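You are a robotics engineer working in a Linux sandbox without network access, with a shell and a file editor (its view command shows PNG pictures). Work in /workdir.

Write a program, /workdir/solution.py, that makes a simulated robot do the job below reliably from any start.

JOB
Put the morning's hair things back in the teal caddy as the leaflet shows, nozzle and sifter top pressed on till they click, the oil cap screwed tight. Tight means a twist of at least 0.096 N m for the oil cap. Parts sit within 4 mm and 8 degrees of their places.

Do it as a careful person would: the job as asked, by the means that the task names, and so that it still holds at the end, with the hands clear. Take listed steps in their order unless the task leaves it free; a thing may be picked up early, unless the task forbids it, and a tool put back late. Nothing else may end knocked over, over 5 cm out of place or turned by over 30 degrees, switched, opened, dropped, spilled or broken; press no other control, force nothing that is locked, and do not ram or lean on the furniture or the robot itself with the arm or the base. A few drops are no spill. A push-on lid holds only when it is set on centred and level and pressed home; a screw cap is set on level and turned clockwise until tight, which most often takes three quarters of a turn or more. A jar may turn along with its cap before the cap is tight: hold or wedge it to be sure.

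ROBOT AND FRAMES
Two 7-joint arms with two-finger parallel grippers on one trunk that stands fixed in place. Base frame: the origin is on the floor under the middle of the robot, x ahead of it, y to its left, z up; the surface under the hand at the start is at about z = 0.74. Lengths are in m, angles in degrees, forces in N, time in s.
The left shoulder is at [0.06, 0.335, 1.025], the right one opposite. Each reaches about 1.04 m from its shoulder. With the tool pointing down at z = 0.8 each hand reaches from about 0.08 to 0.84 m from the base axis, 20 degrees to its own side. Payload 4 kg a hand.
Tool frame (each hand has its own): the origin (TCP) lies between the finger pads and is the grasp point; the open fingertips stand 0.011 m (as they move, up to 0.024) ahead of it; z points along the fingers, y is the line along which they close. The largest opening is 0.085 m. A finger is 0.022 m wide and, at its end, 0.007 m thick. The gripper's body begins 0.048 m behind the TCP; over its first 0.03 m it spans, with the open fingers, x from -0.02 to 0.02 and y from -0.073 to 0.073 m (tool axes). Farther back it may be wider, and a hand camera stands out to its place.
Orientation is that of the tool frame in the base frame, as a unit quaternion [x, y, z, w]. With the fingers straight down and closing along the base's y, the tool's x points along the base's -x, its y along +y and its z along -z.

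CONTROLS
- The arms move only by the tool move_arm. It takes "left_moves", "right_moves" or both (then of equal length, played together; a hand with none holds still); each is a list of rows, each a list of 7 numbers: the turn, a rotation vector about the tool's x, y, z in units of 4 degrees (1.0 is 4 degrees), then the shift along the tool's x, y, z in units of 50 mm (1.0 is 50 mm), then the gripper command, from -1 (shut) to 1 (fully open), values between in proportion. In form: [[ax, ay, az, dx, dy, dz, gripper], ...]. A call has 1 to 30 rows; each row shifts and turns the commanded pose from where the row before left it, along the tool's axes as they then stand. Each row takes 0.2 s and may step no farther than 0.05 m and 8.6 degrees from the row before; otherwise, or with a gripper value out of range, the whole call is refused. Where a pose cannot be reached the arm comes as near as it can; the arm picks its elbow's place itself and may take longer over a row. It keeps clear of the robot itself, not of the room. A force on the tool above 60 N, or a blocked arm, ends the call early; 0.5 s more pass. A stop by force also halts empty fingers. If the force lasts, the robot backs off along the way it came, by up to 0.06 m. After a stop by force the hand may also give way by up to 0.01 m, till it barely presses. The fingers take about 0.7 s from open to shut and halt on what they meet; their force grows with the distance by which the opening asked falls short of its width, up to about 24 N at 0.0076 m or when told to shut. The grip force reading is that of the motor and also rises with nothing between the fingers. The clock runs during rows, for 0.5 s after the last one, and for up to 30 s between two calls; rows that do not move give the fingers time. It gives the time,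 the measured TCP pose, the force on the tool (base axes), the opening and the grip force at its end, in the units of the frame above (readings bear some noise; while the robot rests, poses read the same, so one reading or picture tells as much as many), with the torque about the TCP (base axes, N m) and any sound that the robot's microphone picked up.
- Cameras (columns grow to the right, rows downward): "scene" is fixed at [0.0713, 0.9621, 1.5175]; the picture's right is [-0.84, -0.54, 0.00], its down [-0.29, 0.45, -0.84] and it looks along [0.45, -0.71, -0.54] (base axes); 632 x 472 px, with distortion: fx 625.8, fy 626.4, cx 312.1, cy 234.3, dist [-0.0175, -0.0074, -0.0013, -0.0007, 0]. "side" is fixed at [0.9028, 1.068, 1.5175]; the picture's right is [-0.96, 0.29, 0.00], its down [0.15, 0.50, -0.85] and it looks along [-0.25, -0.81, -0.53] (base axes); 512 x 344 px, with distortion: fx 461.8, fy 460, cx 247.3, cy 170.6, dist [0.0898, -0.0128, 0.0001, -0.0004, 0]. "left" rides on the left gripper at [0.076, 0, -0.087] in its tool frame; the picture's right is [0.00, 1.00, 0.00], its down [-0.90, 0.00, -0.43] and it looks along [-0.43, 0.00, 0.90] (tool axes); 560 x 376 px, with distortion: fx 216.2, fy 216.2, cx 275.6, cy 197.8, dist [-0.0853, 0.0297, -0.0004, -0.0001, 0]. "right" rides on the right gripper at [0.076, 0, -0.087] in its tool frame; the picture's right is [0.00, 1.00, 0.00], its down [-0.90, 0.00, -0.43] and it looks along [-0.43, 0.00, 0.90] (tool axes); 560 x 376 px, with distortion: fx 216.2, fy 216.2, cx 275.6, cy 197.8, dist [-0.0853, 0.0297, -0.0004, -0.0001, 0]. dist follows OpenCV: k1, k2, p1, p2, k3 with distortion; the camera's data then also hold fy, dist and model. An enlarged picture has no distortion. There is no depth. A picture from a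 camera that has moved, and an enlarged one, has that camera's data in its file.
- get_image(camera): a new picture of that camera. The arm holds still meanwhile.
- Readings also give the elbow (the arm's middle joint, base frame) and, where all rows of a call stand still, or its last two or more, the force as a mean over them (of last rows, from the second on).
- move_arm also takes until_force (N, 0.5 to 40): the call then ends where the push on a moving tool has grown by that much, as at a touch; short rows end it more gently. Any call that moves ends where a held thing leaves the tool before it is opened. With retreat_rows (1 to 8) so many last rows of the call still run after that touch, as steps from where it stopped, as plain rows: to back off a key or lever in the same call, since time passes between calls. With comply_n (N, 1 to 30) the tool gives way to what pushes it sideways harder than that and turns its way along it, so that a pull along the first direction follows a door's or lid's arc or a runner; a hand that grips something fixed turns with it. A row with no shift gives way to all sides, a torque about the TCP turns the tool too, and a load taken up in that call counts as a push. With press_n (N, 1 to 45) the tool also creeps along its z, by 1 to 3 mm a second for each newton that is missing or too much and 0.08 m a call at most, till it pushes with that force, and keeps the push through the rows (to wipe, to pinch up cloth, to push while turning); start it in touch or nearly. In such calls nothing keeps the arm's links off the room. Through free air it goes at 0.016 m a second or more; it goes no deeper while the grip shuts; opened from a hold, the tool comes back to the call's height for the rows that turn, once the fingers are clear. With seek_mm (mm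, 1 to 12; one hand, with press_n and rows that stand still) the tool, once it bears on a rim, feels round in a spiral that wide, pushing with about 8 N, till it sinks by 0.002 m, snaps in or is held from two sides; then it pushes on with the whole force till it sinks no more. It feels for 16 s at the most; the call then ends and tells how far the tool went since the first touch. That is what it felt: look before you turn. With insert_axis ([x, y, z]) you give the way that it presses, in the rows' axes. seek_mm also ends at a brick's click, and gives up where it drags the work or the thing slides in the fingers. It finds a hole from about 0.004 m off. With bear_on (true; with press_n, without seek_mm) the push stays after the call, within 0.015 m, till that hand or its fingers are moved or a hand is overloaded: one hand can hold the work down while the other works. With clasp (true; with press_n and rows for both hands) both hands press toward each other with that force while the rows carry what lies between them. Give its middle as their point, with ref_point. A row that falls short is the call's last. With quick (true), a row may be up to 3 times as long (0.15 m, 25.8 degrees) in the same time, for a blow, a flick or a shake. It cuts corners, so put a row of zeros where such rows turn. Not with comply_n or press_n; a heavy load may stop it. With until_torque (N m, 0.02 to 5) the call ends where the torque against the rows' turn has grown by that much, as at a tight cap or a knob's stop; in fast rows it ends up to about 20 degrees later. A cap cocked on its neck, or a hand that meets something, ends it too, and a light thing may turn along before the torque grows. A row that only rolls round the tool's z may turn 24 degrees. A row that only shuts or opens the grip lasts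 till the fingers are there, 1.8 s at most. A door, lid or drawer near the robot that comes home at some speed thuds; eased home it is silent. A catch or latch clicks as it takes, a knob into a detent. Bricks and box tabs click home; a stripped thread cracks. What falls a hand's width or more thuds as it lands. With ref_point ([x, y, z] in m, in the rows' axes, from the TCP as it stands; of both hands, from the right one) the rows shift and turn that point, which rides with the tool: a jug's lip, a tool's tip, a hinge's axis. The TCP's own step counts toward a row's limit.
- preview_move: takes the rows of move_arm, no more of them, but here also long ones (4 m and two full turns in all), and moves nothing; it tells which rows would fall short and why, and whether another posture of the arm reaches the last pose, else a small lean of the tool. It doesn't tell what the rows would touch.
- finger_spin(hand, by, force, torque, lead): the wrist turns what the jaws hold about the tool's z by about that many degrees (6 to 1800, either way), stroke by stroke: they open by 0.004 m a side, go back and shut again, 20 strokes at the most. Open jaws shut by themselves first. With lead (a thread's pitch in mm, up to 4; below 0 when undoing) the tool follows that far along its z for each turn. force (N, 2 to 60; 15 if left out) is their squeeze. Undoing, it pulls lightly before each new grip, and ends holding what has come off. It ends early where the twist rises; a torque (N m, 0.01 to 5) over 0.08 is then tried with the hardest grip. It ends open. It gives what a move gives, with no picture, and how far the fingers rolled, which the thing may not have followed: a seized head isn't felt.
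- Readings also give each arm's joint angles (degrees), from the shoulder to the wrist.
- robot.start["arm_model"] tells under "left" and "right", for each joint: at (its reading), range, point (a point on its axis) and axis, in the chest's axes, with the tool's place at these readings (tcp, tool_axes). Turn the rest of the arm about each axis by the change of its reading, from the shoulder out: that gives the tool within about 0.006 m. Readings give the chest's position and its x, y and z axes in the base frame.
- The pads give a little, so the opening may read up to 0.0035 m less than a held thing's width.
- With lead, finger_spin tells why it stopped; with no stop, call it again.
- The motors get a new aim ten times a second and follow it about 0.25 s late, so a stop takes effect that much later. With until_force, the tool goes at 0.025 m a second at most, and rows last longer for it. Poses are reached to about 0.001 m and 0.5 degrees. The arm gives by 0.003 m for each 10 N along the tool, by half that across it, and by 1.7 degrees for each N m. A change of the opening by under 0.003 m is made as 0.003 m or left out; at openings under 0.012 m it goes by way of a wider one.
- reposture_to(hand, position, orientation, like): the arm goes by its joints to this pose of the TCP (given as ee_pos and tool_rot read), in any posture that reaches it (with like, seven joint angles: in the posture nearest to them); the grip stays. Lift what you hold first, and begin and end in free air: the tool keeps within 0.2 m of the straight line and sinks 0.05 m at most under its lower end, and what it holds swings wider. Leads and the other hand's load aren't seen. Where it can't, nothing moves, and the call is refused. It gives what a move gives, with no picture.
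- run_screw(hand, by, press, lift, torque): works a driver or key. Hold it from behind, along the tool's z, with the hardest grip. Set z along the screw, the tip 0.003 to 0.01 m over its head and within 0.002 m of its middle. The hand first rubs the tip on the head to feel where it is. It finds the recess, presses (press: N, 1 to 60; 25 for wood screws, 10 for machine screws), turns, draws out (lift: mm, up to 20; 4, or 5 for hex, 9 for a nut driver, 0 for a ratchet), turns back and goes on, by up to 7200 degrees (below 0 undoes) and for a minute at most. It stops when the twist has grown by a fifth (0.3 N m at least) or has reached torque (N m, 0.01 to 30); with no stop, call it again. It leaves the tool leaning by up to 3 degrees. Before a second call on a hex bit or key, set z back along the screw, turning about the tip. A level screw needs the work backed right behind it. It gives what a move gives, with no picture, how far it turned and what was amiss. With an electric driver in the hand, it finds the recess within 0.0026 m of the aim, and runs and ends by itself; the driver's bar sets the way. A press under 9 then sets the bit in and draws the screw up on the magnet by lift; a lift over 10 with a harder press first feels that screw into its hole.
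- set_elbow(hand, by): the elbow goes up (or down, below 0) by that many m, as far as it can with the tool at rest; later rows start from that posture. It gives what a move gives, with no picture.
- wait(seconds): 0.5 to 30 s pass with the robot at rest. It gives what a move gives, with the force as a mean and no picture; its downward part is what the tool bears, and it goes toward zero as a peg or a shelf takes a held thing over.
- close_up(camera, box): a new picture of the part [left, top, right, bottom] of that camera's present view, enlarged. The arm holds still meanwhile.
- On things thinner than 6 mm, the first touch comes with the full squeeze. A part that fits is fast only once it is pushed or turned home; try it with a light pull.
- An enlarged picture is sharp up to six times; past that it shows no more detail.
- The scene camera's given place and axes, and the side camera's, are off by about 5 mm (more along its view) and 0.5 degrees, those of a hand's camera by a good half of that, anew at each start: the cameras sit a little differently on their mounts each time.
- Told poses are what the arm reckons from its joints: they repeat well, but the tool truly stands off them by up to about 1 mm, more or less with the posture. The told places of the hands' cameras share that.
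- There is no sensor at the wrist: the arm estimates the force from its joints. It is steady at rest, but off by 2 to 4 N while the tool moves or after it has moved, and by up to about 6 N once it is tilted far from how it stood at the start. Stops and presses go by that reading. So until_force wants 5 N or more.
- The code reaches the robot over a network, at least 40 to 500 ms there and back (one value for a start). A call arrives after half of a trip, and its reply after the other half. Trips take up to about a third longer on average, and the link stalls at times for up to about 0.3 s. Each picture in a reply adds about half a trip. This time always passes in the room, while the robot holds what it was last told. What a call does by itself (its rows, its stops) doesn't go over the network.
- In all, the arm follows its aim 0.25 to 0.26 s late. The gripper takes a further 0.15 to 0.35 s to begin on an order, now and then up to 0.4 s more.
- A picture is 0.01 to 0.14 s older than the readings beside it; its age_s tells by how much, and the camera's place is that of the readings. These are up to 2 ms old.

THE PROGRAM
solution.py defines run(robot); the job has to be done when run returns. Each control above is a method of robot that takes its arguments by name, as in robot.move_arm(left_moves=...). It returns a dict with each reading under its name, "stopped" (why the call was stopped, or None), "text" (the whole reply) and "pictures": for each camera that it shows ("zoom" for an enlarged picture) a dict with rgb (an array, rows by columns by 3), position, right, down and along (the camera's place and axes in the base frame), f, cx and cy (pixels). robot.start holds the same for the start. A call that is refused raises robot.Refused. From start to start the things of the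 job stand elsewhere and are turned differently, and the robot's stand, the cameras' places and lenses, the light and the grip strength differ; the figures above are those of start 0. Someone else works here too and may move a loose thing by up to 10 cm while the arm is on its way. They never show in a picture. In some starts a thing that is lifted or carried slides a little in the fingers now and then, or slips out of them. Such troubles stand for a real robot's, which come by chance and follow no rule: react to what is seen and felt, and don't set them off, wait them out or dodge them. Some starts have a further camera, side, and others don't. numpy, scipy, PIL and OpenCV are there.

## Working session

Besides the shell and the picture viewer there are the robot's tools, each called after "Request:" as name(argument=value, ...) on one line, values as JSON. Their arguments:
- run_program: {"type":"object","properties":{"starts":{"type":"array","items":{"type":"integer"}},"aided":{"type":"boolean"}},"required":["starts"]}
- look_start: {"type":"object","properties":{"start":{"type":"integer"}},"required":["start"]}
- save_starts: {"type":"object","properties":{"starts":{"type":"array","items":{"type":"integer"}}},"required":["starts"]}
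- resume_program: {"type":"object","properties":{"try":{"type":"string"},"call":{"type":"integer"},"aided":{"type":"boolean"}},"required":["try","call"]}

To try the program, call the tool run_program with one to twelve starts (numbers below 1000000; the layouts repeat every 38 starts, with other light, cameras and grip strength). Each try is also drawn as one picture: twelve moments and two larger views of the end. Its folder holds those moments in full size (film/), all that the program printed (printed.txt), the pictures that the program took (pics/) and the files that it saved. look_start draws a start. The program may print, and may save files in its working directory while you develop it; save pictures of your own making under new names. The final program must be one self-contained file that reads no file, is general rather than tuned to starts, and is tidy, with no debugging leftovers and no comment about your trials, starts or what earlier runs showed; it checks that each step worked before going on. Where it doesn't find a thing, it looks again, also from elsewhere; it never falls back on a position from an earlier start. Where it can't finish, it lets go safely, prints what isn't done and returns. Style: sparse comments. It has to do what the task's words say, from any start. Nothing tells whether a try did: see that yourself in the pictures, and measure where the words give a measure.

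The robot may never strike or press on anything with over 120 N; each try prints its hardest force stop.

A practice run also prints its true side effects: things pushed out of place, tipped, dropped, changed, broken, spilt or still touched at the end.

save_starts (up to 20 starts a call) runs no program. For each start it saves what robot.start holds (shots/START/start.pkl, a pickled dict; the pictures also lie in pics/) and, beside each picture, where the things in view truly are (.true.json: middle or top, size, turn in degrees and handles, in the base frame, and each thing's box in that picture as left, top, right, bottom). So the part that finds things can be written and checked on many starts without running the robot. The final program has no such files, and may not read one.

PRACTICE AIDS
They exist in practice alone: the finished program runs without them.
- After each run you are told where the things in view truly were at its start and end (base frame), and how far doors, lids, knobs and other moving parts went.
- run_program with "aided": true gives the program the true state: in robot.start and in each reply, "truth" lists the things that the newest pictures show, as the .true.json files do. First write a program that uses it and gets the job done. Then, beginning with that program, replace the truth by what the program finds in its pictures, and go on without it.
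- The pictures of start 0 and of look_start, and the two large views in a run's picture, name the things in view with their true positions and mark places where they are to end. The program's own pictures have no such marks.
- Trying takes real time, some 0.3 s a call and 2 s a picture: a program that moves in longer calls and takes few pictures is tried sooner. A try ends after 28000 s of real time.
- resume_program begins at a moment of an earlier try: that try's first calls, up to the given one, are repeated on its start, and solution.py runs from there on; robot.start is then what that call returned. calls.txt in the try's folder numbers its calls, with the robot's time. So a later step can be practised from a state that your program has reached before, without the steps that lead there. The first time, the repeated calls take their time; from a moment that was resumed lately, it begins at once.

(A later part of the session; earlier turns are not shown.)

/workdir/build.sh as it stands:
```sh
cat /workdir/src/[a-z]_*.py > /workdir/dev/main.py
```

```bash
cd /workdir; sh build.sh; wc -l dev/main.py; awk 'length>120' dev/main.py | wc -l; cat dev/hooks.json; ls; sed -n 1,520p dev/main.py
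```

```text
1953 dev/main.py
0
{}
__pycache__
build.sh
dev
pics
runs
shots
solution.py
src
start0
tmp
tools_m.py
tools_t.py
"""Put the hair things back in the caddy, in the order that the leaflet shows.

Lengths are in millimetres and angles in degrees. A pose is a 4x4 matrix, or a stack of them.
"""
from copy import copy
from itertools import product

import cv2
import numpy as np
from numpy.linalg import inv, norm
from scipy.ndimage import gaussian_filter1d
from scipy.optimize import least_squares
from scipy.spatial.transform import Rotation

X, Y, Z = range(3)
STAND, LIE, UPSIDE_DOWN = (0, 0), (90, 0), (180, 0)
TABLE = 740
PLAY = 8  # between each open pad and the thing
HOVER = 20  # between a carried thing and the mouth that it goes into
THREAD = 3  # the oil cap's pitch
TIGHT = 0.096  # N m
DETOUR = 45  # what setting a thing down and picking it up again costs the planner

# Least hue, greatest hue, least saturation.
BROWN, AMBER, WOOD, YELLOW = (8, 30, 0.45), (8, 32, 0.45), (26, 42, 0.2), (35, 58, 0.45)
GREEN, TEAL, CYAN = (90, 138, 0.22), (140, 178, 0.12), (177, 198, 0.35)
BLUE, BLUE_GREY, PINK = (208, 245, 0.25), (208, 245, 0.2), (322, 355, 0.22)


class Trouble(Exception):
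    """A step did not go as planned."""


# ---------------------------------------------------------------- poses

def pose(turn=(0, 0, 0), at=(0, 0, 0)):
    turn, at = np.broadcast_arrays(np.asarray(turn, float), np.asarray(at, float))
    T = np.zeros(turn.shape[:-1] + (4, 4))
    T[..., :3, :3] = Rotation.from_rotvec(np.radians(turn).reshape(-1, 3)).as_matrix().reshape(turn.shape + (3,))
    T[..., :3, 3], T[..., 3, 3] = at, 1
    return T


def about(axis, angle):
    return pose(np.multiply.outer(angle, np.eye(3)[axis]))


def along(axis, distance):
    return pose(at=np.multiply.outer(distance, np.eye(3)[axis]))


def from_axes(axes, metres):
    return pose(Rotation.from_matrix(np.transpose(axes)).as_rotvec(degrees=True), 1000 * np.array(metres))


def apply(T, points):
    return np.asarray(points) @ T[..., :3, :3].swapaxes(-1, -2) + T[..., None, :3, 3]


def turn_of(T):
    return Rotation.from_matrix(T[..., :3, :3]).as_rotvec(degrees=True)


def apart(A, B):
    """Distance and angle between two poses."""
    D = inv(A) @ B
    return norm(D[..., :3, 3], axis=-1), norm(turn_of(D), axis=-1)


def blend(A, B, share):
    D = inv(A) @ B
    return A @ pose(np.multiply.outer(share, turn_of(D)), np.multiply.outer(share, D[:3, 3]))


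def upright(T):
    return pose((0, 0, np.degrees(np.arctan2(T[Y, X], T[X, X]))), T[:3, 3])


def angle_between(a, b):
    return np.degrees(np.arctan2(norm(np.cross(a, b), axis=-1), np.sum(a * b, -1)))


def wrap(angle, period=360):
    return (angle + period / 2) % period - period / 2


def grid(*ranges):
    return [values.ravel() for values in np.meshgrid(*ranges, indexing='ij')]


# ---------------------------------------------------------------- shapes

class Part:
    """A closed surface through a stack of rings, with a rounded box around it."""

    def __init__(self, rings, corner=0):
        rings = np.array(rings, float)
        count, n = rings.shape[:2]
        self.points = np.vstack([rings.reshape(-1, 3), rings[0].mean(0), rings[-1].mean(0)])
        i, j, last = np.arange(n), (np.arange(n) + 1) % n, (count - 1) * n
        faces = [np.c_[j, i, np.full(n, count * n)], np.c_[last + i, last + j, np.full(n, count * n + 1)]]
        for k in range(0, last, n):
            faces += [k + np.c_[i, j, n + j], k + np.c_[i, n + j, n + i]]
        self.faces = np.vstack(faces)
        low, high = self.points.min(0), self.points.max(0)
        self.box = pose(at=(low + high) / 2), (high - low) / 2, corner


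def lathe(profile, x=0, y=0):
    """A round part, from rows of radius and height."""
    a = np.arange(32) * np.pi / 16
    rings = [np.c_[x + r * np.cos(a), y + r * np.sin(a), np.full(32, z)] for r, z in profile]
    return Part(rings, max(r for r, _ in profile))


def block(profile, x=0, y=0, corner=0):
    """A rectangular part, from rows of half length, half width and height."""
    quarter = np.radians([0, 30, 60, 90] if corner else [0])
    signs = (1, 1), (-1, 1), (-1, -1), (1, -1)
    return Part([[(x + sx * (a - corner) + corner * np.cos(t + k * np.pi / 2),
                   y + sy * (b - corner) + corner * np.sin(t + k * np.pi / 2), z)
                  for k, (sx, sy) in enumerate(signs) for t in quarter] for a, b, z in profile], corner)


def pebble(half, height, radius):
    t = np.radians([0, 30, 60, 90])
    sizes, rises = half - radius * (1 - np.sin(t)), radius * (1 - np.cos(t))
    return block(np.r_[np.c_[sizes, sizes, rises], np.c_[sizes, sizes, height - rises][::-1]], corner=radius)


def oval(profile, z):
    t = np.arange(32) * np.pi / 16
    return Part([np.c_[a * np.cos(t), np.full(32, y), z - b * np.sin(t)] for a, b, y in profile])


def well(x, y, top, a, b=None, wall=4.5):
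    profile = (wall, 14), (wall, top), (2, top), (0, top - 2), (0, 14)
    if b is None:
        return lathe([(a + out, z) for out, z in profile], x, y)
    return block([(a + out, b + out, z) for out, z in profile], x, y)


def box_distance(points, box):
    centre, half, corner = box
    d = np.abs((points - centre[:3, 3]) @ centre[:3, :3]) - half
    a, b = d[..., 0] + corner, d[..., 1] + corner
    side = np.hypot(np.maximum(a, 0), np.maximum(b, 0)) + np.minimum(np.maximum(a, b), 0) - corner
    return np.hypot(np.maximum(side, 0), np.maximum(d[..., 2], 0)) + np.minimum(np.maximum(side, d[..., 2]), 0)


def box_points(box):
    """Points all over the sides of a rounded box."""
    centre, (a, b, c), corner = box
    ring = [(a, 0), (0, b), (-a, 0), (0, -b)]
    ring += [(i * (a - 0.3 * corner), j * (b - 0.3 * corner)) for i, j in product((-1, 1), repeat=2)]
    return apply(centre, [(x, y, z) for z in np.linspace(-c, c, int(c / 7) + 2) for x, y in ring])


class Thing:
    """A rigid thing. Its z runs up from its foot when it is in the caddy, where -y is the front.

    parts: what shows clear edges and the colour; vague: what does not, and is seen through unless it is
    opaque; rests: the tilt and the turn about z of each way in which it can stand or lie; step: the least
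    turn about z that leaves its outline the same (0 if it is round); levels: how high over the table it
    may be found.
    """

    def __init__(self, name, parts, colour, vague=(), opaque=False, rests=(STAND,), step=0, levels=(0, 6)):
        self.name, self.colour, self.step, self.levels = name, colour, step, levels
        self.parts, self.plain = [*parts, *vague], len(parts)
        self.tinted = np.vstack([part.points for part in parts])
        starts = np.cumsum([0] + [len(part.points) for part in self.parts])
        self.points = np.vstack([part.points for part in self.parts])
        self.faces = np.vstack([part.faces + start for part, start in zip(self.parts, starts)])
        a, b, c = self.points[self.faces.T]
        self.normals = np.cross(b - a, c - a)
        self.normals /= norm(self.normals, axis=1, keepdims=True)
        ends = np.sort(np.vstack([self.faces[:, pair] for pair in ([0, 1], [1, 2], [2, 0])]), 1)
        order = np.lexsort(ends.T).reshape(-1, 2)
        order = order[ends[order[:, 0], 0] < starts[len(parts)]]
        self.edges, self.sides = ends[order[:, 0]], order % len(self.faces)
        self.solid = (self.faces[:, 0] < starts[len(parts)]) | opaque
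        self.creased = np.sum(self.normals[self.sides[:, 0]] * self.normals[self.sides[:, 1]], 1) < 0.85
        self.height = self.points[:, Z].max()
        self.middle = along(Z, self.height / 2)
        self.radius = norm(self.points - self.middle[:3, 3], axis=1).max()
        self.rests = [self.resting(*way) for way in rests]
        self.base, self.local, self.lost, self.fallen = None, None, False, False

    def resting(self, tilt, spin):
        """The poses on the table, over all headings, with the middle above the origin."""
        T = about(X, -tilt) @ about(Z, spin) @ inv(self.middle)
        T = along(Z, TABLE - apply(T, [*self.points, (0, 0, 0)])[:, Z].min()) @ T
        return about(Z, np.arange(0, 360 if tilt % 180 else self.step or 1, 12)) @ T

    @property
    def pose(self):
        return self.local if self.base is None else self.base.pose @ self.local

    @pose.setter
    def pose(self, T):
        self.local = T if self.base is None else inv(self.base.pose) @ T

    @property
    def centre(self):
        return (self.pose @ self.middle)[:3, 3]

    def ride_on(self, base):
        T = self.pose
        self.base = base
        self.pose = T

    def boxes(self):
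        T = self.pose
        return [(T @ part.box[0], *part.box[1:]) for part in self.parts]


# ---------------------------------------------------------------- vision

def camera_pose(picture):
    return from_axes([picture[key] for key in ('right', 'down', 'along')], picture['position'])


class Camera:
    """What is learnt about a camera: how it sits on its mount, and its colour cast. It is true to noise mm."""

    def __init__(self, noise):
        self.mount, self.white, self.noise = np.eye(4), None, noise


class View:
    """One picture. The spheres are those of the robot, whose part of the picture is left out."""

    def __init__(self, picture, camera, spheres):
        self.camera, self.rgb = camera, picture['rgb']
        self.told = camera_pose(picture)
        self.focal = np.array([picture['f'], picture.get('fy', picture['f'])])
        self.principal = np.array([picture['cx'], picture['cy']])
        self.dist = picture.get('dist')
        self.size = np.array(self.rgb.shape[1::-1])
        self.smooth = cv2.GaussianBlur(np.log(self.rgb.astype(np.float32) + 25), (0, 0), 0.8)
        self.clear = self.beside(*spheres)
        self.masks = {}
        if camera.white is None:
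            x, y = grid(np.arange(350, 800, 15), np.arange(-450, 450, 15))
            table = self.project(np.c_[x, y, np.full(len(x), TABLE)])
            seen = self.at(self.rgb, table[self.shows(table)]).astype(float) + 1
            camera.white = np.median(seen / seen.mean(1, keepdims=True), 0)

    @property
    def pose(self):
        return self.told @ self.camera.mount

    @property
    def eye(self):
        return self.pose[:3, 3]

    def project(self, points):
        T = self.pose
        local = (points - T[:3, 3]) @ T[:3, :3]
        u = local[..., :2] / np.maximum(local[..., 2:], 1)
        if self.dist is not None:
            k1, k2, p1, p2 = self.dist[:4]
            x, y = u[..., :1], u[..., 1:]
            r2 = np.minimum(x * x + y * y, 3)
            u = u * (1 + k1 * r2 + k2 * r2 * r2) + np.concatenate(
                [2 * p1 * x * y + p2 * (r2 + 2 * x * x), p1 * (r2 + 2 * y * y) + 2 * p2 * x * y], -1)
        return u * self.focal + self.principal

    def rays(self, pixels):
        u = (np.reshape(pixels, (-1, 2)) - self.principal) / self.focal
        if self.dist is not None:
            u = cv2.undistortPoints(u[:, None], np.eye(3), np.array(self.dist, float))[:, 0]
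        rays = np.c_[u, np.ones(len(u))] @ self.pose[:3, :3].T
        return rays / norm(rays, axis=1, keepdims=True)

    def scale(self, point):
        """Pixels per millimetre at a point."""
        return self.focal[0] / max((point - self.eye) @ self.pose[:3, Z], 1)

    def beside(self, centres, radii):
        v, u = np.mgrid[2:self.size[1]:4, 2:self.size[0]:4]
        offsets, radii = centres - self.eye, radii + 2.5
        far = norm(offsets, axis=1)
        keep = far > radii + 15
        limit = np.sqrt(far[keep] ** 2 - radii[keep] ** 2)
        hit = (self.rays(np.dstack([u, v])) @ offsets[keep].T > limit).any(1).reshape(u.shape)
        return cv2.resize(hit.astype(np.float32), tuple(self.size)) < 0.3

    def at(self, image, pixels):
        u = np.clip(np.round(pixels), 0, self.size - 1).astype(int)
        return image[u[..., 1], u[..., 0]]

    def shows(self, pixels):
        return ((pixels > 3) & (pixels < self.size - 4)).all(-1) & self.at(self.clear, pixels)

    def mask(self, colour, filled=True):
        if (colour, filled) not in self.masks:
            balanced = cv2.GaussianBlur(self.rgb / np.float32(255 * self.camera.white), (0, 0), 0.5)
            hue, saturation, value = cv2.split(cv2.cvtColor(balanced, cv2.COLOR_RGB2HSV))
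            mask = np.uint8(np.any([(hue > low) & (hue < high) & (saturation > least) & (value > 0.12)
                                    for low, high, least in np.reshape(colour, (-1, 3))], 0))
            if filled:
                borders = cv2.findContours(mask, cv2.RETR_EXTERNAL, cv2.CHAIN_APPROX_SIMPLE)[0]
                cv2.drawContours(mask, borders, -1, 1, -1)
            self.masks[colour, filled] = mask
        return self.masks[colour, filled]

    def hides(self, thing, T, points, vague=True):
        """Which of the points lie behind the thing when it is at T."""
        eye = apply(inv(T), [self.eye])[0]
        rays = apply(inv(T), points) - eye
        lengths = norm(rays, axis=1, keepdims=True)
        hidden = norm(np.cross(rays / lengths, thing.middle[:3, 3] - eye), axis=1) < thing.radius
        if hidden.any():
            triangles = thing.points[thing.faces] - eye
            triangles = triangles[(np.sum(thing.normals * triangles[:, 0], 1) < -1e-3) & (thing.solid | vague)]
            rays = np.float32(rays * (1 - 0.8 / lengths))[hidden].T
            a, b, c = np.float32(inv(triangles.swapaxes(1, 2))).swapaxes(0, 1) @ rays
            hidden[hidden] = ((a > 1e-4) & (b > 1e-4) & (c > -1e-4) & (a + b + c > 1)).any(0)
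        return hidden

    def visible(self, points, things):
        seen = self.shows(self.project(points))
        for thing, T in things:
            seen[seen] = ~self.hides(thing, T, points[seen])
        return seen

    def outline(self, thing, T, others=()):
        """Points of the thing along its visible edges, their pixels, and the edges' normals there."""
        corners = apply(T, thing.points)
        facing = np.sum(thing.normals @ T[:3, :3].T * (corners[thing.faces[:, 0]] - self.eye), 1) < 0
        a, b = facing[thing.sides.T]
        edges = thing.edges[(a != b) | (thing.creased & a)]
        pixels = self.project(corners)
        course = pixels[edges[:, 1]] - pixels[edges[:, 0]]
        lengths = norm(course, axis=1).clip(1e-6, 1500)
        total = np.cumsum(lengths)
        spots = np.arange(0.5, total[-1], np.clip(total[-1] / 600, 1.5, 8))
        k = np.searchsorted(total, spots)
        share = ((total[k] - spots) / lengths[k])[:, None]
        points = thing.points[edges[k, 0]] * share + thing.points[edges[k, 1]] * (1 - share)
        seen = self.visible(apply(T, points), others)
        seen[seen] = ~self.hides(thing, T, apply(T, points[seen]), vague=False)
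        points, course = points[seen], course[k[seen]]
        return points, self.project(apply(T, points)), course[:, ::-1] * [1, -1] / norm(course, axis=1, keepdims=True)

    def contrast(self, pixels, normals, reach, step):
        """Offsets along the normals, and how sharply the picture changes at each."""
        offsets = step * np.arange(-np.ceil(reach / step) - 1, np.ceil(reach / step) + 2)
        levels = 0
        for aside in (-1.5, 0, 1.5):
            line = (pixels + aside * normals[:, ::-1] * [1, -1])[:, None] + offsets[:, None] * normals[:, None]
            levels = levels + cv2.remap(self.smooth, np.float32(line), None, cv2.INTER_CUBIC,
                                        borderMode=cv2.BORDER_REPLICATE) / 3
        return offsets[1:-1], norm(levels[:, 2:] - levels[:, :-2], axis=2) / (2 * step)

    def nearest_edge(self, pixels, normals, reach):
        offsets, contrast = self.contrast(pixels, normals, reach + 0.5, 0.5)
        before, here, after = contrast[:, :-2], contrast[:, 1:-1], contrast[:, 2:]
        peak = (here > before) & (here >= after) & (here > 0.02)
        best = np.argmax(peak * np.minimum(here, 0.12) * np.exp(-2 * (offsets[1:-1] / reach) ** 2), 1)
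        pick = np.arange(len(pixels)), best
        bend = np.minimum(before[pick] - 2 * here[pick] + after[pick], -1e-9)
        return offsets[best + 1] + 0.25 * (before[pick] - after[pick]) / bend, peak[pick]


def edge_match(views, thing, T, others=(), slack=0.35):
    """The share of the thing's edges that the pictures show where they belong."""
    found, weight = 0, 1e-6
    for view in views:
        _, pixels, normals = view.outline(thing, T, others)
        if len(pixels) > 8:
            reach = max(1.0, slack * view.scale(T[:3, 3]))
            offset, peak = view.nearest_edge(pixels, normals, reach + 1)
            found += min(len(pixels), 60) * np.mean(peak & (np.abs(offset) < reach))
            weight += min(len(pixels), 60)
    return found / weight


def fit(views, thing, T, spread, axes=None, others=()):
    """Move the thing from T onto the edges in the pictures.

    spread: how far off T may be, along and about the given axes (the thing's own if left out).
    """
    axes = T @ thing.middle if axes is None else axes
    spread, rng, x = np.array(spread, float), np.random.default_rng(0), np.zeros(6)

    def moved(x):
        return axes @ pose(x[..., 3:] * spread[3:], x[..., :3] * spread[:3]) @ inv(axes) @ T

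    for search, reach in (1, 0), (0.4, 0), (0, 3), (0, 2), (0, 1.5):
        terms = []
        for view in views:
            points, pixels, normals = view.outline(thing, moved(x), others)
            if len(points) > 25:
                nudged = view.project(apply(moved(x + 0.01 * np.eye(6)), points))
                terms.append((view, pixels, normals, np.sum((nudged - pixels) * normals, 2).T / 0.01))
        if not terms:
            break
        x = x + (search_step(terms, x, search, rng) if search else refine_step(terms, x, reach, axes[:3, 3]))
    return moved(x)


def align(view, thing, point, others):
    """Shift a view's camera sideways until it shows a known thing in its place, near the point."""
    axes = np.c_[view.pose[:, :3], np.r_[point, 1]]
    view.told = thing.pose @ inv(fit([view], thing, thing.pose, (2, 2, *[0.01] * 4), axes, others)) @ view.told


def best_fit(views, thing, trials, axes=None, others=()):
    """The best of several fits. A trial is a start, a spread, and by how much it has to win."""
    poses = [fit(views, thing, T, spread, axes, others) for T, spread, _ in trials]
    matches = np.array([edge_match(views + views[:1], thing, T, others) for T in poses])
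    k = np.argmax(matches - [handicap for _, _, handicap in trials])
    return poses[k]


def search_step(terms, x, search, rng):
    """Try many small moves and close in on those that put the most edges on contrast."""
    tables = []
    for view, pixels, normals, slope in terms:
        every = slice(None, None, 1 + len(pixels) // 200)
        reach = np.clip(3 * search * np.percentile(norm(slope, axis=1), 90), 4, 150)
        offsets, contrast = view.contrast(pixels[every], normals[every], reach, 1)
        strength = contrast / (contrast + 0.05)
        tables.append((strength - gaussian_filter1d(strength, 5), slope[every], len(offsets) // 2))
    trials = search * rng.normal(size=(3000, 6))
    for blur in (1 / 25, 1 / 40, 0, 0):
        score = -0.004 * np.sum((x + trials) ** 2, 1)
        for strength, slope, middle in tables:
            index = np.clip(trials @ slope.T + middle + 0.5, 0, 2 * middle).astype(int)
            strength = gaussian_filter1d(strength, max(0.6, blur * middle))
            score += strength[np.arange(len(slope)), index].mean(1) / len(tables)
        best = trials[np.argsort(-score)[:25]]
        trials = np.vstack([best, np.repeat(best, 40, 0) + search * max(3 * blur, 0.04) * rng.normal(size=(1000, 6))])
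    return best[0]


def refine_step(terms, x, reach, place):
    slopes, misses, shares = [], [], []
    for view, pixels, normals, slope in terms:
        noise = max(0.5, view.camera.noise * view.scale(place))
        offset, found = view.nearest_edge(pixels, normals, 2 * reach * noise)
        slopes.append(slope[found] / noise)
        misses.append(offset[found] / noise)
        shares.append(np.full(found.sum(), min(1, 40 / len(pixels))))
    slope, miss, share = np.vstack(slopes), np.hstack(misses), np.hstack(shares)
    step = np.zeros(6)
    for _ in range(6):
        weight = share / (1 + ((miss - slope @ step) / (0.6 * reach)) ** 2)
        step = np.linalg.solve(slope.T * weight @ slope + np.eye(6), slope.T @ (weight * miss) - x)
    return step


def evidence(view, thing, T):
    """How well a picture agrees with the thing being at T, and how much that picture counts."""
    hulls = [view.project(apply(T, part.points)) for part in thing.parts]
    low, high = np.vstack(hulls).min(0), np.vstack(hulls).max(0)
    if (high < 0).any() or (low > view.size).any() or (high - low > 3 * view.size).any():
        return 0, 0
    scale = view.scale(T[:3, 3])
    rim = int(np.clip(6 * scale, 3, 20))
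    corner = np.floor(low).astype(int) - rim
    drawn = np.zeros(np.ceil(high - corner + rim).astype(int)[::-1], np.uint8)
    for k in np.argsort([-norm((T @ part.box[0])[:3, 3] - view.eye) for part in thing.parts]):
        cv2.fillConvexPoly(drawn, cv2.convexHull(np.int32(8 * (hulls[k] - corner))), 1 + int(k >= thing.plain), shift=3)
    around = (cv2.dilate(np.uint8(drawn == 1), np.ones((2 * rim + 1,) * 2, np.uint8)) > 0) & (drawn == 0)
    (u0, v0), (u1, v1) = np.maximum(corner, 0), np.minimum(corner + drawn.shape[::-1], view.size)
    window, part = np.s_[v0:v1, u0:u1], np.s_[v0 - corner[1]:v1 - corner[1], u0 - corner[0]:u1 - corner[0]]
    inside, around = view.clear[window] & (drawn[part] == 1), view.clear[window] & around[part]
    shown = inside.sum() / (np.sum(drawn == 1) + 1)
    if shown < 0.3 or not around.any():
        return 0, 0
    weight = shown ** 2 * min(scale, 1.5)
    if thing.colour is None:
        return 1.5 * edge_match([view], thing, T, slack=1.0) - 0.3, weight
    mask = view.mask(thing.colour)[window]
    return mask[inside].mean() - mask[around].mean(), weight


def support(views, thing, T):
    scores, weights = np.transpose([evidence(view, thing, T) for view in views])
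    return scores @ weights / (weights.sum() + 0.15)


def blobs(view, thing):
    """Pixels at which the middle of the thing's coloured part may be."""
    _, _, stats, centres = cv2.connectedComponentsWithStats(view.mask(thing.colour))
    size = np.ptp(thing.tinted, axis=0).max()
    for area, centre in zip(stats[1:, 4], centres[1:]):
        ray = view.rays(centre)[0]
        if area > 12 and ray[Z] < -0.2:
            scale = view.scale(view.eye + ray * (TABLE + 20 - view.eye[Z]) / ray[Z])
            if 0.04 < area / (size * scale) ** 2 < 2:
                yield centre


def correlate(image, pattern, window):
    """How alike the image is to the pattern within the window, around each pixel."""
    window = np.float32(window / window.sum())
    pattern = pattern - np.sum(pattern * window)
    mean, square, product_ = (cv2.filter2D(values, -1, np.float32(kernel)) for values, kernel in (
        (image, window), (image ** 2, window), (image, pattern * window)))
    return product_ / np.sqrt((np.abs(square - mean ** 2) + 0.0002) * np.sum(pattern ** 2 * window))


def pale_spots(views, thing):
    """Poses for a thing with no colour: where the bright rim of its mouth shows, or its bright flank."""
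    x, y = np.meshgrid(np.arange(250, 920, 1.5), np.arange(-600, 600, 1.5))
    u, v = 1.5 * np.mgrid[-45:46, -45:46][::-1]
    radius = np.hypot(u, v)
    patterns = [[(thing.rests[0][0], np.exp(-((radius - 15.2) / 2.5) ** 2), radius < 24)], []]
    for T in about(Z, np.arange(0, 180, 9)) @ thing.rests[1][0]:
        lengthwise, across = np.abs(u * T[X, Z] + v * T[Y, Z]), np.abs(u * T[Y, Z] - v * T[X, Z])
        patterns[1].append((T, (lengthwise < 55) & (across < 19), (lengthwise < 63) & (across < 28)))
    for view, family in product(views, patterns[:1 + thing.lost]):
        pixels = view.project(np.dstack([x, y, np.full_like(x, apply(family[0][0], thing.points)[:, Z].max())]))
        flat = cv2.remap(view.smooth.mean(2), np.float32(pixels), None, cv2.INTER_LINEAR)
        matches = view.shows(pixels) * np.array([correlate(flat, bright, window) for _, bright, window in family])
```

```bash
cd /workdir; sed -n 520,1000p dev/main.py
```

```text
        matches = view.shows(pixels) * np.array([correlate(flat, bright, window) for _, bright, window in family])
        best = matches.max(0)
        for _ in range(3):
            row, column = np.unravel_index(best.argmax(), best.shape)
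            T = family[matches[:, row, column].argmax()][0]
            yield from pose(at=(x[row, column], y[row, column], 0)) @ about(Z, [0, 180][:len(family)]) @ T
            cv2.circle(best, (int(column), int(row)), 15, 0, -1)


def guesses(views, thing, allowed):
    if thing.colour is None:
        yield from filter(allowed, pale_spots(views, thing))
        return
    for view in views:
        for pixel in blobs(view, thing):
            ray = view.rays(pixel)[0]
            for rests, level in product(thing.rests, (0, 6, 14) if thing.fallen else thing.levels):
                rests = along(Z, level) @ rests
                spots = apply(rests, [(thing.tinted.min(0) + thing.tinted.max(0)) / 2])[:, 0]
                poses = pose(at=view.eye + np.outer((spots[:, Z] - view.eye[Z]) / ray[Z], ray) - spots) @ rests
                if any(map(allowed, poses[::4])):
                    score, k = max((evidence(view, thing, T)[0], k) for k, T in enumerate(poses))
                    if score > 0.15:
                        yield poses[k]


def on_table(T):
    return 200 < T[X, 3] < 980 and abs(T[Y, 3]) < 700


def climb(views, thing, T, steps=(6, 3, 1.5)):
    """Slide and turn a guess on the table while the pictures agree with it better."""
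    score = support(views, thing, T)
    lying = abs(T[Z, Z]) < 0.9
    for step in steps:
        heading = about(Z, np.degrees(np.arctan2(T[Y, Z], T[X, Z])) * lying)
        moves = [heading @ along(axis, way * step) @ inv(heading) for axis in (X, Y) for way in (-1, 1)]
        moves += [about(Z, way * step * 60 / max(thing.radius, 30)) for way in (-1, 1) if thing.step or lying]
        for move in moves * 2:
            for _ in range(4):
                centre = pose(at=(T @ thing.middle)[:3, 3])
                trial = centre @ move @ inv(centre) @ T
                better = support(views, thing, trial)
                if better <= score:
                    break
                score, T = better, trial
    return score, T


def spot(views, thing, allowed=on_table):
    """The thing's likeliest pose on the table, and the support for it."""
    def odds(found):
        score, T = found
        unusual = np.abs(T[Z, :3] - thing.rests[0][0, Z, :3]).max() > 0.5
        return score - 0.12 * unusual - max(0, abs(T[Y, 3]) - 470) / 400

    ranked = sorted(((support(views, thing, T), T) for T in guesses(views, thing, allowed)), key=odds, reverse=True)
    distinct = []
    for score, T in ranked:
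        if score > 0.5 * ranked[0][0] and all(
                norm(T[:3, 3] - other[:3, 3]) > 25 or apart(T, other)[1] > 45 for other in distinct):
            distinct.append(T)
    return max((climb(views, thing, T) for T in distinct[:4]), key=odds, default=(0, None))


# ---------------------------------------------------------------- arms

def fingertip(opening):
    """How far the fingertips stand ahead of the TCP."""
    return 24 - 57.15 + np.sqrt(57.15 ** 2 - (opening / 2 - 6) ** 2)


def hand_spheres(opening):
    """Rows of x, y, z and radius in the tool frame."""
    half, tip = opening / 2, fingertip(opening)
    side = [(x, half + 3.5, tip - back, 3.5) for x in (-7.5, 0, 7.5) for back in (3.5, 11, 18.5, 26, 33.5)]
    side += [(x, half + y, tip, 0) for x in (-11, 11) for y in (0, 7)]
    side += [(x, half + 7, tip - back, 6.5) for x in (-4.5, 4.5) for back in (21, 32)]
    side += [(x, y, z, 11) for x in (-9, 9) for y, z in (
        (half + 6, tip - 47), (half + 22, tip - 47), (half / 2 + 38, tip / 2 - 56), (half / 2 + 14, tip / 2 - 54),
        (56, -70), (52, -88), (20, -60))]
    side += [(60, 22, -148, 30)]
    body = [(0, 0, z, r) for z, r in ((-90, 42), (-135, 46), (-180, 48), (-225, 48), (-270, 48))]
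    body += [(-41, 0, -93, 19), (-41, 0, -110, 19), (82, 0, -97, 22), (55, 0, -104, 16)]
    return np.vstack([side, np.multiply(side, [1, -1, 1, 1]), body])


class Arm:
    def __init__(self, robot, name):
        self.robot, self.name = robot, name
        start, model = robot.start, robot.start['arm_model'][name]
        chest = from_axes(start['chest axes'], start['chest position'])
        self.zero = np.array(model['at'])
        self.pivots = apply(chest, 1000 * np.array(model['point']))
        self.axes = np.array(model['axis']) @ chest[:3, :3].T
        self.axes /= norm(self.axes, axis=1, keepdims=True)
        self.cross = np.cross(np.eye(3), self.axes[:, None])
        self.tool = chest @ from_axes(model['tool_axes'], model['tcp'])
        self.shoulder, self.wrist = self.pivots[1], apply(inv(self.tool), self.pivots)[5]
        self.side = np.sign(self.shoulder[Y])
        self.home = np.array([330, 340 * self.side, 1150])
        self.heard = ''
        self.read(start)
        self.aim, self.asked, self.held = self.pose, 85, None

    def read(self, reply):
        name = self.name
        turn = Rotation.from_quat(reply[name + '_tool_rot']).as_rotvec(degrees=True)
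        self.pose = pose(turn, 1000 * np.array(reply[name + '_ee_pos']))
        self.joints = np.array(reply[name + '_joint angles'])
        self.opening, self.squeeze = 1000 * reply[name + '_opening'], reply[name + '_gripper_force']
        self.force, self.torque = np.array(reply[name + '_force']), np.array(reply[name + '_wrist_torque'])
        self.stopped, self.fell_short = reply.get('stopped'), 'out of reach' in reply.get('text', '')
        self.heard += str(reply.get('heard', ''))

    @property
    def away(self):
        return norm(self.pose[:3, 3] - self.home)

    @property
    def clicked(self):
        return 'snap' in self.heard or 'click' in self.heard

    def forward(self, joints):
        """The tool's pose, a point on each joint's axis, and the axes."""
        turn = np.radians(joints - self.zero)[..., None, None]
        links = np.zeros(turn.shape[:-2] + (4, 4))
        links[..., :3, :3] = R = np.eye(3) + np.sin(turn) * self.cross + (1 - np.cos(turn)) * (self.cross @ self.cross)
        links[..., :3, 3], links[..., 3, 3] = self.pivots - (R @ self.pivots[..., None])[..., 0], 1
        for k in range(1, 7):
            links[..., k, :, :] = links[..., k - 1, :, :] @ links[..., k, :, :]
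        R = links[..., :3, :3]
        return (links[..., 6, :, :] @ self.tool, (R @ self.pivots[..., None])[..., 0] + links[..., :3, 3],
                (R @ self.axes[..., None])[..., 0])

    def newton(self, joints, goals, free, columns):
        """One step of the free joints toward the goals, and the error before it."""
        tools, pivots, axes = self.forward(joints)
        offset = (goals - tools)[..., :3, 3] / 300
        twist = np.cross(tools[..., :3, columns], goals[..., :3, columns], axis=-2).sum(-1) / min(len(columns), 2)
        moves = np.cross(axes, tools[..., None, :3, 3] - pivots) / 300
        if len(columns) == 1:
            axes = axes - axes @ tools[..., :3, Z, None] * tools[..., None, :3, Z]
        slope = np.concatenate([moves, axes], -1) * np.array(free)[:, None]
        error = np.concatenate([offset, twist], -1)
        step = slope @ np.linalg.solve(slope.swapaxes(-1, -2) @ slope + 1e-4 * np.eye(6), error[..., None])
        step = np.degrees(step[..., 0])
        return joints + step / np.maximum(1, np.abs(step).max(-1, keepdims=True) / 20), norm(error, axis=-1)

    def natural(self, goals):
        """Joint angles with the elbow on top; NaN where there are none."""
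        reach = apply(goals, [self.wrist])[..., 0, :] - self.shoulder
        joints = np.tile([0., 40, 0, 70, 0, 70, 0], reach.shape[:-1] + (1,))
        joints[..., 0] = np.degrees(np.arctan2(reach[..., Y], reach[..., X])) * self.axes[0, Z]
        for _ in range(14):
            joints, error = self.newton(joints, goals, (1, 1, 0, 1, 1, 1, 0), [Z])
        tools, _, axes = self.forward(joints)
        now, then = tools[..., :3, X], goals[..., :3, X]
        sine, cosine = np.sum(np.cross(now, then) * axes[..., 6, :], -1), np.sum(now * then, -1)
        joints[..., 6] = np.degrees(np.arctan2(sine, cosine))
        found = (error < 2e-3) & (np.sum(tools[..., :3, Z] * goals[..., :3, Z], -1) > 0)
        return np.where(found[..., None], joints, np.nan)

    def follow(self, tools):
        """The joint angles that the arm is expected to take along a path."""
        joints, path = self.joints, []
        for tool in tools:
            for _ in range(3):
                joints = self.newton(joints, tool, (1,) * 7, [X, Y, Z])[0]
            path.append(joints)

    @staticmethod
    def strain(joints):
        """A cost that grows near the joints' limits and near a straight elbow or wrist."""
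        limits = np.array([[-130, -60, -140, 9, -140, 14, -163], [130, 110, 140, 139, 140, 112, 163]])
        easy = np.array([[-100, -40, -110, 52, -100, 34, -123], [100, 90, 110, 119, 100, 92, 123]])
        excess = ((joints[..., None, :] - easy) / (limits - easy)).max(-2).clip(0)
        return np.where((excess < 1).all(-1), np.sum((3 * excess) ** 2, -1), np.inf)

    def spheres(self, joints=None, opening=None, tools=None, load=True):
        """Centres and radii that cover the arm, the hand and what it holds."""
        modelled, pivots, _ = self.forward(self.joints if joints is None else joints)
        if tools is None:
            tools = self.pose if joints is None else modelled
        hand = hand_spheres(self.opening if opening is None else opening)
        if self.held and load:
            skin = apply(self.held.local, self.held.skin)
            hand = np.vstack([hand, np.c_[skin, np.zeros(len(skin))]])
        share = np.linspace(0, 1, 7)[:, None]
        links = [pivots[..., [a], :] * (1 - share) + pivots[..., [b], :] * share for a, b in ((1, 3), (3, 5))]
        return np.concatenate([apply(tools, hand[:, :3]), *links], -2), np.r_[hand[:, 3], np.full(14, 55)]

    def send(self, steps, **options):
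        command = self.asked / 42.5 - 1
        rows = [[*map(float, turn_of(step) / 4), *map(float, step[:3, 3] / 50), float(command)] for step in steps]
        self.read(self.robot.move_arm(**{self.name + '_moves': rows}, **options))

    def move(self, tools, stride=45, **options):
        """Pass through the poses. The robot keeps its own commanded pose, which aim keeps track of."""
        path = [self.aim]
        for tool in tools:
            distance, angle = apart(path[-1], tool)
            count = 1 + int(max(distance / stride, angle / 8.4))
            path += list(blend(path[-1], tool, np.arange(1, count + 1) / count))
        steps = inv(path[:-1]) @ path[1:]
        for k in range(0, len(steps), 30):
            self.send(steps[k:k + 30], **options)
            if self.stopped or self.fell_short:
                break
        astray = self.stopped or self.fell_short or np.dot((1, 2), apart(path[-1], self.pose)) > 15
        self.aim = self.pose if astray else blend(path[-1], self.pose, 0.4)
        self.check_hold()

    def go(self, tool, within=2.0, stride=25):
        """Move straight to a pose through free air."""
        for _ in range(3):
            distance, angle = apart(self.pose, tool)
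            if distance < within and angle < within / 2.5 + 0.2:
                return
            self.move([tool], stride)
            missing = (tool - self.pose)[:3, 3]
            if self.stopped or norm(missing) > 3 and self.force @ missing < -5 * norm(missing):
                break
        distance, angle = apart(self.pose, tool)
        if distance > 3 or angle > 2:
            raise Trouble(f'the {self.name} hand did not get where it was sent')

    def feel(self, tool, force=8, stride=10):
        """Move straight toward a pose until something is touched; returns how far short it ended."""
        self.move([tool], stride, until_force=force)
        return apart(self.pose, tool)[0]

    def press(self, force, seek=0):
        """Press straight down, feeling round within the width to seek, and ease off; returns the height reached."""
        down, options = [*map(float, -self.pose[Z, :3])], {'seek_mm': int(seek)} if seek else {}
        self.send([np.eye(4)] * 10, press_n=force, insert_axis=down, **options)
        height = self.pose[Z, 3]
        if self.force[Z] > 6:
            self.send([np.eye(4)] * 5, press_n=3, insert_axis=down)
        self.aim = self.pose
        return height

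    def snap_in(self):
        """Press a gripped push-on part home. One that has gone in askew comes straight when the fingers let it."""
        for _ in range(3):
            self.press(26)
            if self.clicked:
                break
            self.grip(self.width + 5)
            self.grip(0)

    def grip(self, opening):
        self.asked = np.clip(opening, 0, 85)
        self.send([np.eye(4)])

    def rest(self):
        self.read(self.robot.wait(seconds=0.5))

    def raise_elbow(self):
        self.read(self.robot.set_elbow(hand=self.name, by=0.15))

    def untwist(self):
        """Rise into free air and take up the natural posture."""
        self.move([along(Z, max(0, 1000 - self.aim[Z, 3])) @ self.aim], 25)
        turn, like = Rotation.from_matrix(self.pose[:3, :3]).as_quat(), np.nan_to_num(self.natural(self.pose))
        self.read(self.robot.reposture_to(hand=self.name, position=(self.pose[:3, 3] / 1000).tolist(),
                                          orientation=turn.tolist(), like=like.tolist()))
        self.aim = self.pose
        self.check_hold()

    def let_go(self):
        thing, self.held = self.held, None
        thing.ride_on(None)

    def check_hold(self):
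        if self.held and (self.opening < self.width - 4.5 or 'left the' in str(self.stopped)):
            thing = self.held
            thing.lost = thing.fallen = True
            self.let_go()
            raise Trouble(f'the {thing.name} slipped out of the fingers')


# ---------------------------------------------------------------- the things

class Grips:
    """Tool poses in a thing's frame: turned about its axis by spin, and by pitch about the closing line.

    The axis passes between the pads at the given height, inset from the fingertips. The hand comes from,
    and leaves by, so far back.
    """

    def __init__(self, width, back, spin, pitch, height, inset, cost):
        self.width, self.back, self.spin, self.pitch, self.cost = width, back, spin, pitch, cost
        self.poses = along(Z, height) @ about(Z, spin) @ about(Y, 180 + pitch) @ along(Z, inset - fingertip(width))


class Item(Thing):
    """A thing that goes in the caddy.

    seat: where its foot ends on its parent; depth: how far it overlaps the parent there; snug: how much of
    that is a close fit; top and side: a grip's width, the pads' height (the least, for top) and the spins
    that suit; symmetry: the least turn that leaves it as the leaflet shows; joint: 'click', 'screw' or None;
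    printed: its front is told by a print; swivels: it can be turned in its seat.
    """

    def __init__(self, name, parts, colour, parent, seat, depth, top, side, snug=None, symmetry=15, joint=None,
                 printed=False, swivels=False, **more):
        super().__init__(name, parts, colour, **more)
        self.parent, self.offset, self.depth, self.snug = parent, pose(at=seat), depth, snug or depth
        self.symmetry, self.joint, self.printed, self.swivels = symmetry, joint, printed, swivels
        self.facing_known, self.placed, self.fast, self.misses = not printed, False, False, 0
        self.skin = np.vstack([box_points(part.box) for part in self.parts])

        width, low, spins = top
        inset = min(15, (self.height - low) / 2 - 3)
        spin, pitch = grid(spins, np.arange(-32, 33, 8))
        rise = inset * np.cos(np.radians(pitch)) + 11 * np.abs(np.sin(np.radians(pitch)))
        back, cost = self.height - low + 25, (pitch / 9) ** 2
        self.top = Grips(width, back, spin, pitch, low + rise, inset, cost)
        self.under = Grips(width, 50, spin, 180 + pitch, min(low + 6, 16) - rise, inset, cost)

        width, height, spins = side
        spin, way, lean, inset = grid(spins, (-90, 90), (-20, -10, 0, 10, 20), (14, 9, 6, 3.5, 1.5))
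        self.side = Grips(width, 65, spin, way + lean, height, inset, (lean / 9) ** 2 + 12 / inset)

    @property
    def seat(self):
        return self.parent.pose @ self.offset

    def grips_at(self, T):
        return self.top if T[Z, Z] > 0.7 else self.under if T[Z, Z] < -0.7 else self.side


def catalogue():
    """The caddy, the wooden rest, and the items in the leaflet's order."""
    any_way, square = np.arange(0, 360, 15), np.arange(0, 360, 90)
    any_end = STAND, LIE, UPSIDE_DOWN
    caddy = Thing(
        'caddy', [block([(120, 70, 2), (120, 70, 13.5)], corner=2), well(-82, -30, 42, 20.5, 20.5),
                  well(0, -34, 34, 26.8), well(82, -30, 42, 21.8), well(-45, 42, 69, 8.8),
                  well(45, 42, 59, 11.8, 3.8, wall=5)], TEAL, step=180, levels=[0])
    rest = Thing('wooden rest', [block([(50, 90, 0), (50, 90, 6)])], (WOOD, BLUE_GREY), step=180, levels=[0])
    bottle = Item(
        'oil bottle', [pebble(19.8, 86, 3), lathe([(10.1, 86), (10.1, 108), (6.1, 108), (5, 70)])], AMBER,
        caddy, seat=(-82, -30, 14), depth=28, top=(40, 56, square), side=(40, 24, square),
        symmetry=180, printed=True, rests=(STAND, LIE), step=90)
    nozzle = Item(
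        'nozzle', [lathe([(5, 0), (6.2, 1.5), (6.2, 7), (10.2, 7), (10.2, 10), (6, 10), (6, 21), (1.9, 29)])], GREEN,
        bottle, seat=(0, 0, 101), depth=7, top=(12.5, 12, any_way), side=(20.4, -0.5, any_way),
        joint='click', rests=(STAND, (110, 0)))
    cap = Item(
        'oil cap', [lathe([(11.3, 40), (11.3, 0), (14.7, 0), (14.7, 42.5), (13.2, 44)])], YELLOW,
        bottle, seat=(0, 0, 96), depth=34, top=(29, 20, any_way), side=(29, 5, any_way),
        snug=15, joint='screw', rests=any_end)
    shaker = Item(
        'powder shaker', [lathe([(21, 1), (21, 106), (17, 106), (17, 117), (13.4, 117), (13.4, 95)])], None,
        caddy, seat=(82, -30, 14), depth=28, top=(42, 74, any_way), side=(42, 40, any_way),
        symmetry=360, printed=True, swivels=True, rests=any_end)
    sifter = Item(
        'sifter top', [lathe([(17, 17), (17, 1), (18, 0), (21, 0), (21, 18), (19, 20)])], PINK,
        shaker, seat=(0, 0, 106), depth=11, top=(42, 2.5, any_way), side=(42, 0, any_way),
        joint='click', rests=any_end)
    jar = Item(
        'hair band jar', [lathe([(26.9, 45.5), (26.9, 56.3), (25.6, 58)])], CYAN,
        caddy, seat=(0, -34, 14), depth=20, top=(54, 40, any_way), side=(51, 20, any_way),
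        vague=[lathe([(25.7, 0), (25.7, 45.5)])], rests=any_end)
    brush = Item(
        'hairbrush', [lathe([(6.2, 0), (8.1, 1.7), (8.1, 97.7)]), oval([(23.2, 39.8, 0), (23.2, 39.8, 7.7)], 129.5)],
        BROWN, caddy, seat=(-45, 42, 14), depth=55, top=(46, 115, (90, 270)), side=(16, 66, any_way),
        symmetry=360, swivels=True, vague=[oval([(20, 34, -17), (19, 34, 0)], 130)],
        rests=(LIE, (85, 180), (83, 90), (83, 270)), step=360)
    comb = Item(
        'comb', [block([(8, 3, 0), (11, 3, 3), (11, 3, 78)]), block([(6, 3, 78), (6, 3, 175)], x=-5)], BLUE,
        caddy, seat=(45, 42, 14), depth=45, top=(6, 140, (0, 180)), side=(22, 62, (90, 270)),
        symmetry=360, vague=[block([(14, 2, 79), (14, 2, 174)], x=15)], opaque=True,
        rests=(LIE, (90, 180)), step=360, levels=(0, 16))
    # At these grips the comb hides its own foot from the hand's camera.
    comb.top.cost = comb.top.cost + 8 * (comb.top.pitch > np.where(comb.top.spin, -8, 16))
    return caddy, rest, [bottle, nozzle, cap, shaker, sifter, jar, brush, comb]


# ---------------------------------------------------------------- planning

class Planner:
    """Knows what stands where, and chooses grips, viewpoints and paths that keep clear of it."""

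    def __init__(self, arms):
        self.arms, self.shunned = arms, []
        self.caddy, self.board, self.items = catalogue()
        self.surveyed, self.extent = False, np.array([[400, 0, 0], [600, 0, 0]])
        self.fences = self.stand_ins(740, -370, 2000) + [(pose(at=(700, 0, TABLE)), np.array([450, 900, 135]), 0)]

    def stand_ins(self, back, right, left):
        """Boxes for what surrounds the things: the leaning leaflet, the wall and the rollers."""
        leaflet = pose((0, 20, 0), (back, 0, TABLE)) @ pose(at=(100, 0, 140))
        wall = min(right - 100, -470, self.arms[1].pose[Y, 3] - 110)
        return [(leaflet, np.array([100, 1500, 145]), 0),
                (pose(at=(500, wall - 100, 1000)), np.array([1000, 100, 1000]), 0),
                (pose(at=(700, left + 300, TABLE)), np.array([250, 300, 64]), 0)]

    def fence_in(self, *things):
        """Take the table to be free as far out as these things stand."""
        points = np.vstack([self.extent, *(apply(thing.pose, thing.points) for thing in things)])
        self.surveyed, self.extent = True, np.array([points.min(0), points.max(0)])
        self.fences = self.stand_ins(points[:, X].max() + 10, points[:, Y].min(), points[:, Y].max() + 55)

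    def other(self, arm):
        return self.arms[arm is self.arms[0]]

    def ground(self, points):
        if self.board.local is None:
            return TABLE
        flat = np.concatenate([points[..., :2], np.full_like(points[..., 2:], TABLE)], -1)
        return TABLE + 6 * (box_distance(flat, self.board.boxes()[0]) < 6)

    def room(self, arm, centres, radii, skip=()):
        """Each sphere's distance from the things and the other arm, and its height over the table."""
        boxes = self.fences + [box for thing in (self.caddy, *self.items) if thing.local is not None
                               and thing is not arm.held and thing not in skip for box in thing.boxes()]
        gap = np.min([box_distance(centres, box) for box in boxes], 0)
        if self.other(arm) not in skip:
            others, sizes = self.other(arm).spheres(load=False)
            squares = np.sum(centres ** 2, -1)[..., None] + np.sum(others ** 2, -1) - 2 * centres @ others.T
            gap = np.minimum(gap, np.min(np.sqrt(np.abs(squares)) - sizes * 1.3, -1))
        return gap - radii, centres[..., Z] - radii - self.ground(centres)

    def rate(self, arm, tools, opening=None, skip=(), load=True, cost=0):
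        """Add the cost of each tool pose: infinite where it is out of reach or touches something."""
        cost = cost + np.zeros(len(tools))
        for failed in (tool for hand, tool in self.shunned if hand is arm):
            cost += 60 * np.exp(-np.dot((1 / 100, 1 / 20), apart(failed, tools)))
        open_ = np.flatnonzero(np.isfinite(cost))
        if len(open_):
            joints = arm.natural(tools[open_])
            cost[open_] += arm.strain(joints)
            joints, open_ = joints[np.isfinite(cost[open_])], open_[np.isfinite(cost[open_])]
        if len(open_):
            gap, height = (values.min(-1) for values in
                           self.room(arm, *arm.spheres(joints, opening, tools[open_], load), skip))
            cost[open_] += np.where((gap > 2) & (height > 0.4), (np.maximum(0, 25 - gap) / 7) ** 2, np.inf)
        return cost

    def rate_grips(self, arm, thing, tools, grips, lift, cost):
        """The cost of gripping at these poses, of backing off from them and of lifting straight up."""
        skip = thing, self.other(arm), *(item for item in self.items if item.base is thing or item is thing.parent)
        return np.max([self.rate(arm, poses, grips.width + 2 * PLAY, skip, False, cost) for poses in (
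            tools, tools @ along(Z, -grips.back), along(Z, lift) @ tools)], 0)

    def rate_pick(self, arm, thing, T):
        grips = thing.grips_at(T)
        tools = T @ grips.poses
        steep = np.where(tools[:, Z, Z] < -0.78, grips.cost + (tools[:, Z, Y] / 0.1) ** 2, np.inf)
        cost = self.rate_grips(arm, thing, tools, grips, self.lift(thing, T), steep)
        looking = self.rate(arm, tools @ along(Z, -grips.back), 70, [thing, self.other(arm)], False, cost)
        return np.where(np.isfinite(looking), cost, np.inf)

    def lift(self, thing, T):
        return 25 + thing.depth * (norm(T[:3, 3] - thing.seat[:3, 3]) < thing.depth + 10)

    def rate_place(self, arm, thing):
        """For each top grip, the cost of the best way to bring the thing to its seat."""
        grips = thing.top
        cost = self.rate_grips(arm, thing, thing.seat @ grips.poses, grips, thing.depth + HOVER, grips.cost)
        alike = (grips.pitch[:, None] == grips.pitch) & ((grips.spin[:, None] - grips.spin) % thing.symmetry == 0)
        return np.where(alike, cost, np.inf).min(1)

    def choose_pick(self, thing, T, places=None):
        """The hand and grip that get the thing home most easily: at once, by a handover, or by setting it down."""
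        places = places or {arm: self.rate_place(arm, thing) for arm in self.arms}
        grips, options = thing.grips_at(T), []
        for arm in self.arms:
            onward = places[arm] if grips is thing.top else places[self.other(arm)].min()
            cost = self.rate_pick(arm, thing, T) + np.minimum(onward if thing.facing_known else np.inf, DETOUR)
            cost += np.abs(np.nan_to_num(arm.natural(T @ grips.poses)[:, 6]) - arm.joints[6]) / 150
            options.append((cost.min() - arm.side * T[Y, 3] / 150, arm, cost.argmin()))
        cost, arm, k = min(options, key=lambda option: option[0])
        return cost, arm, grips, grips.poses[k]

    def choose_seat(self, arm, thing):
        """The turn on its seat with which the held thing is best brought home, or None."""
```

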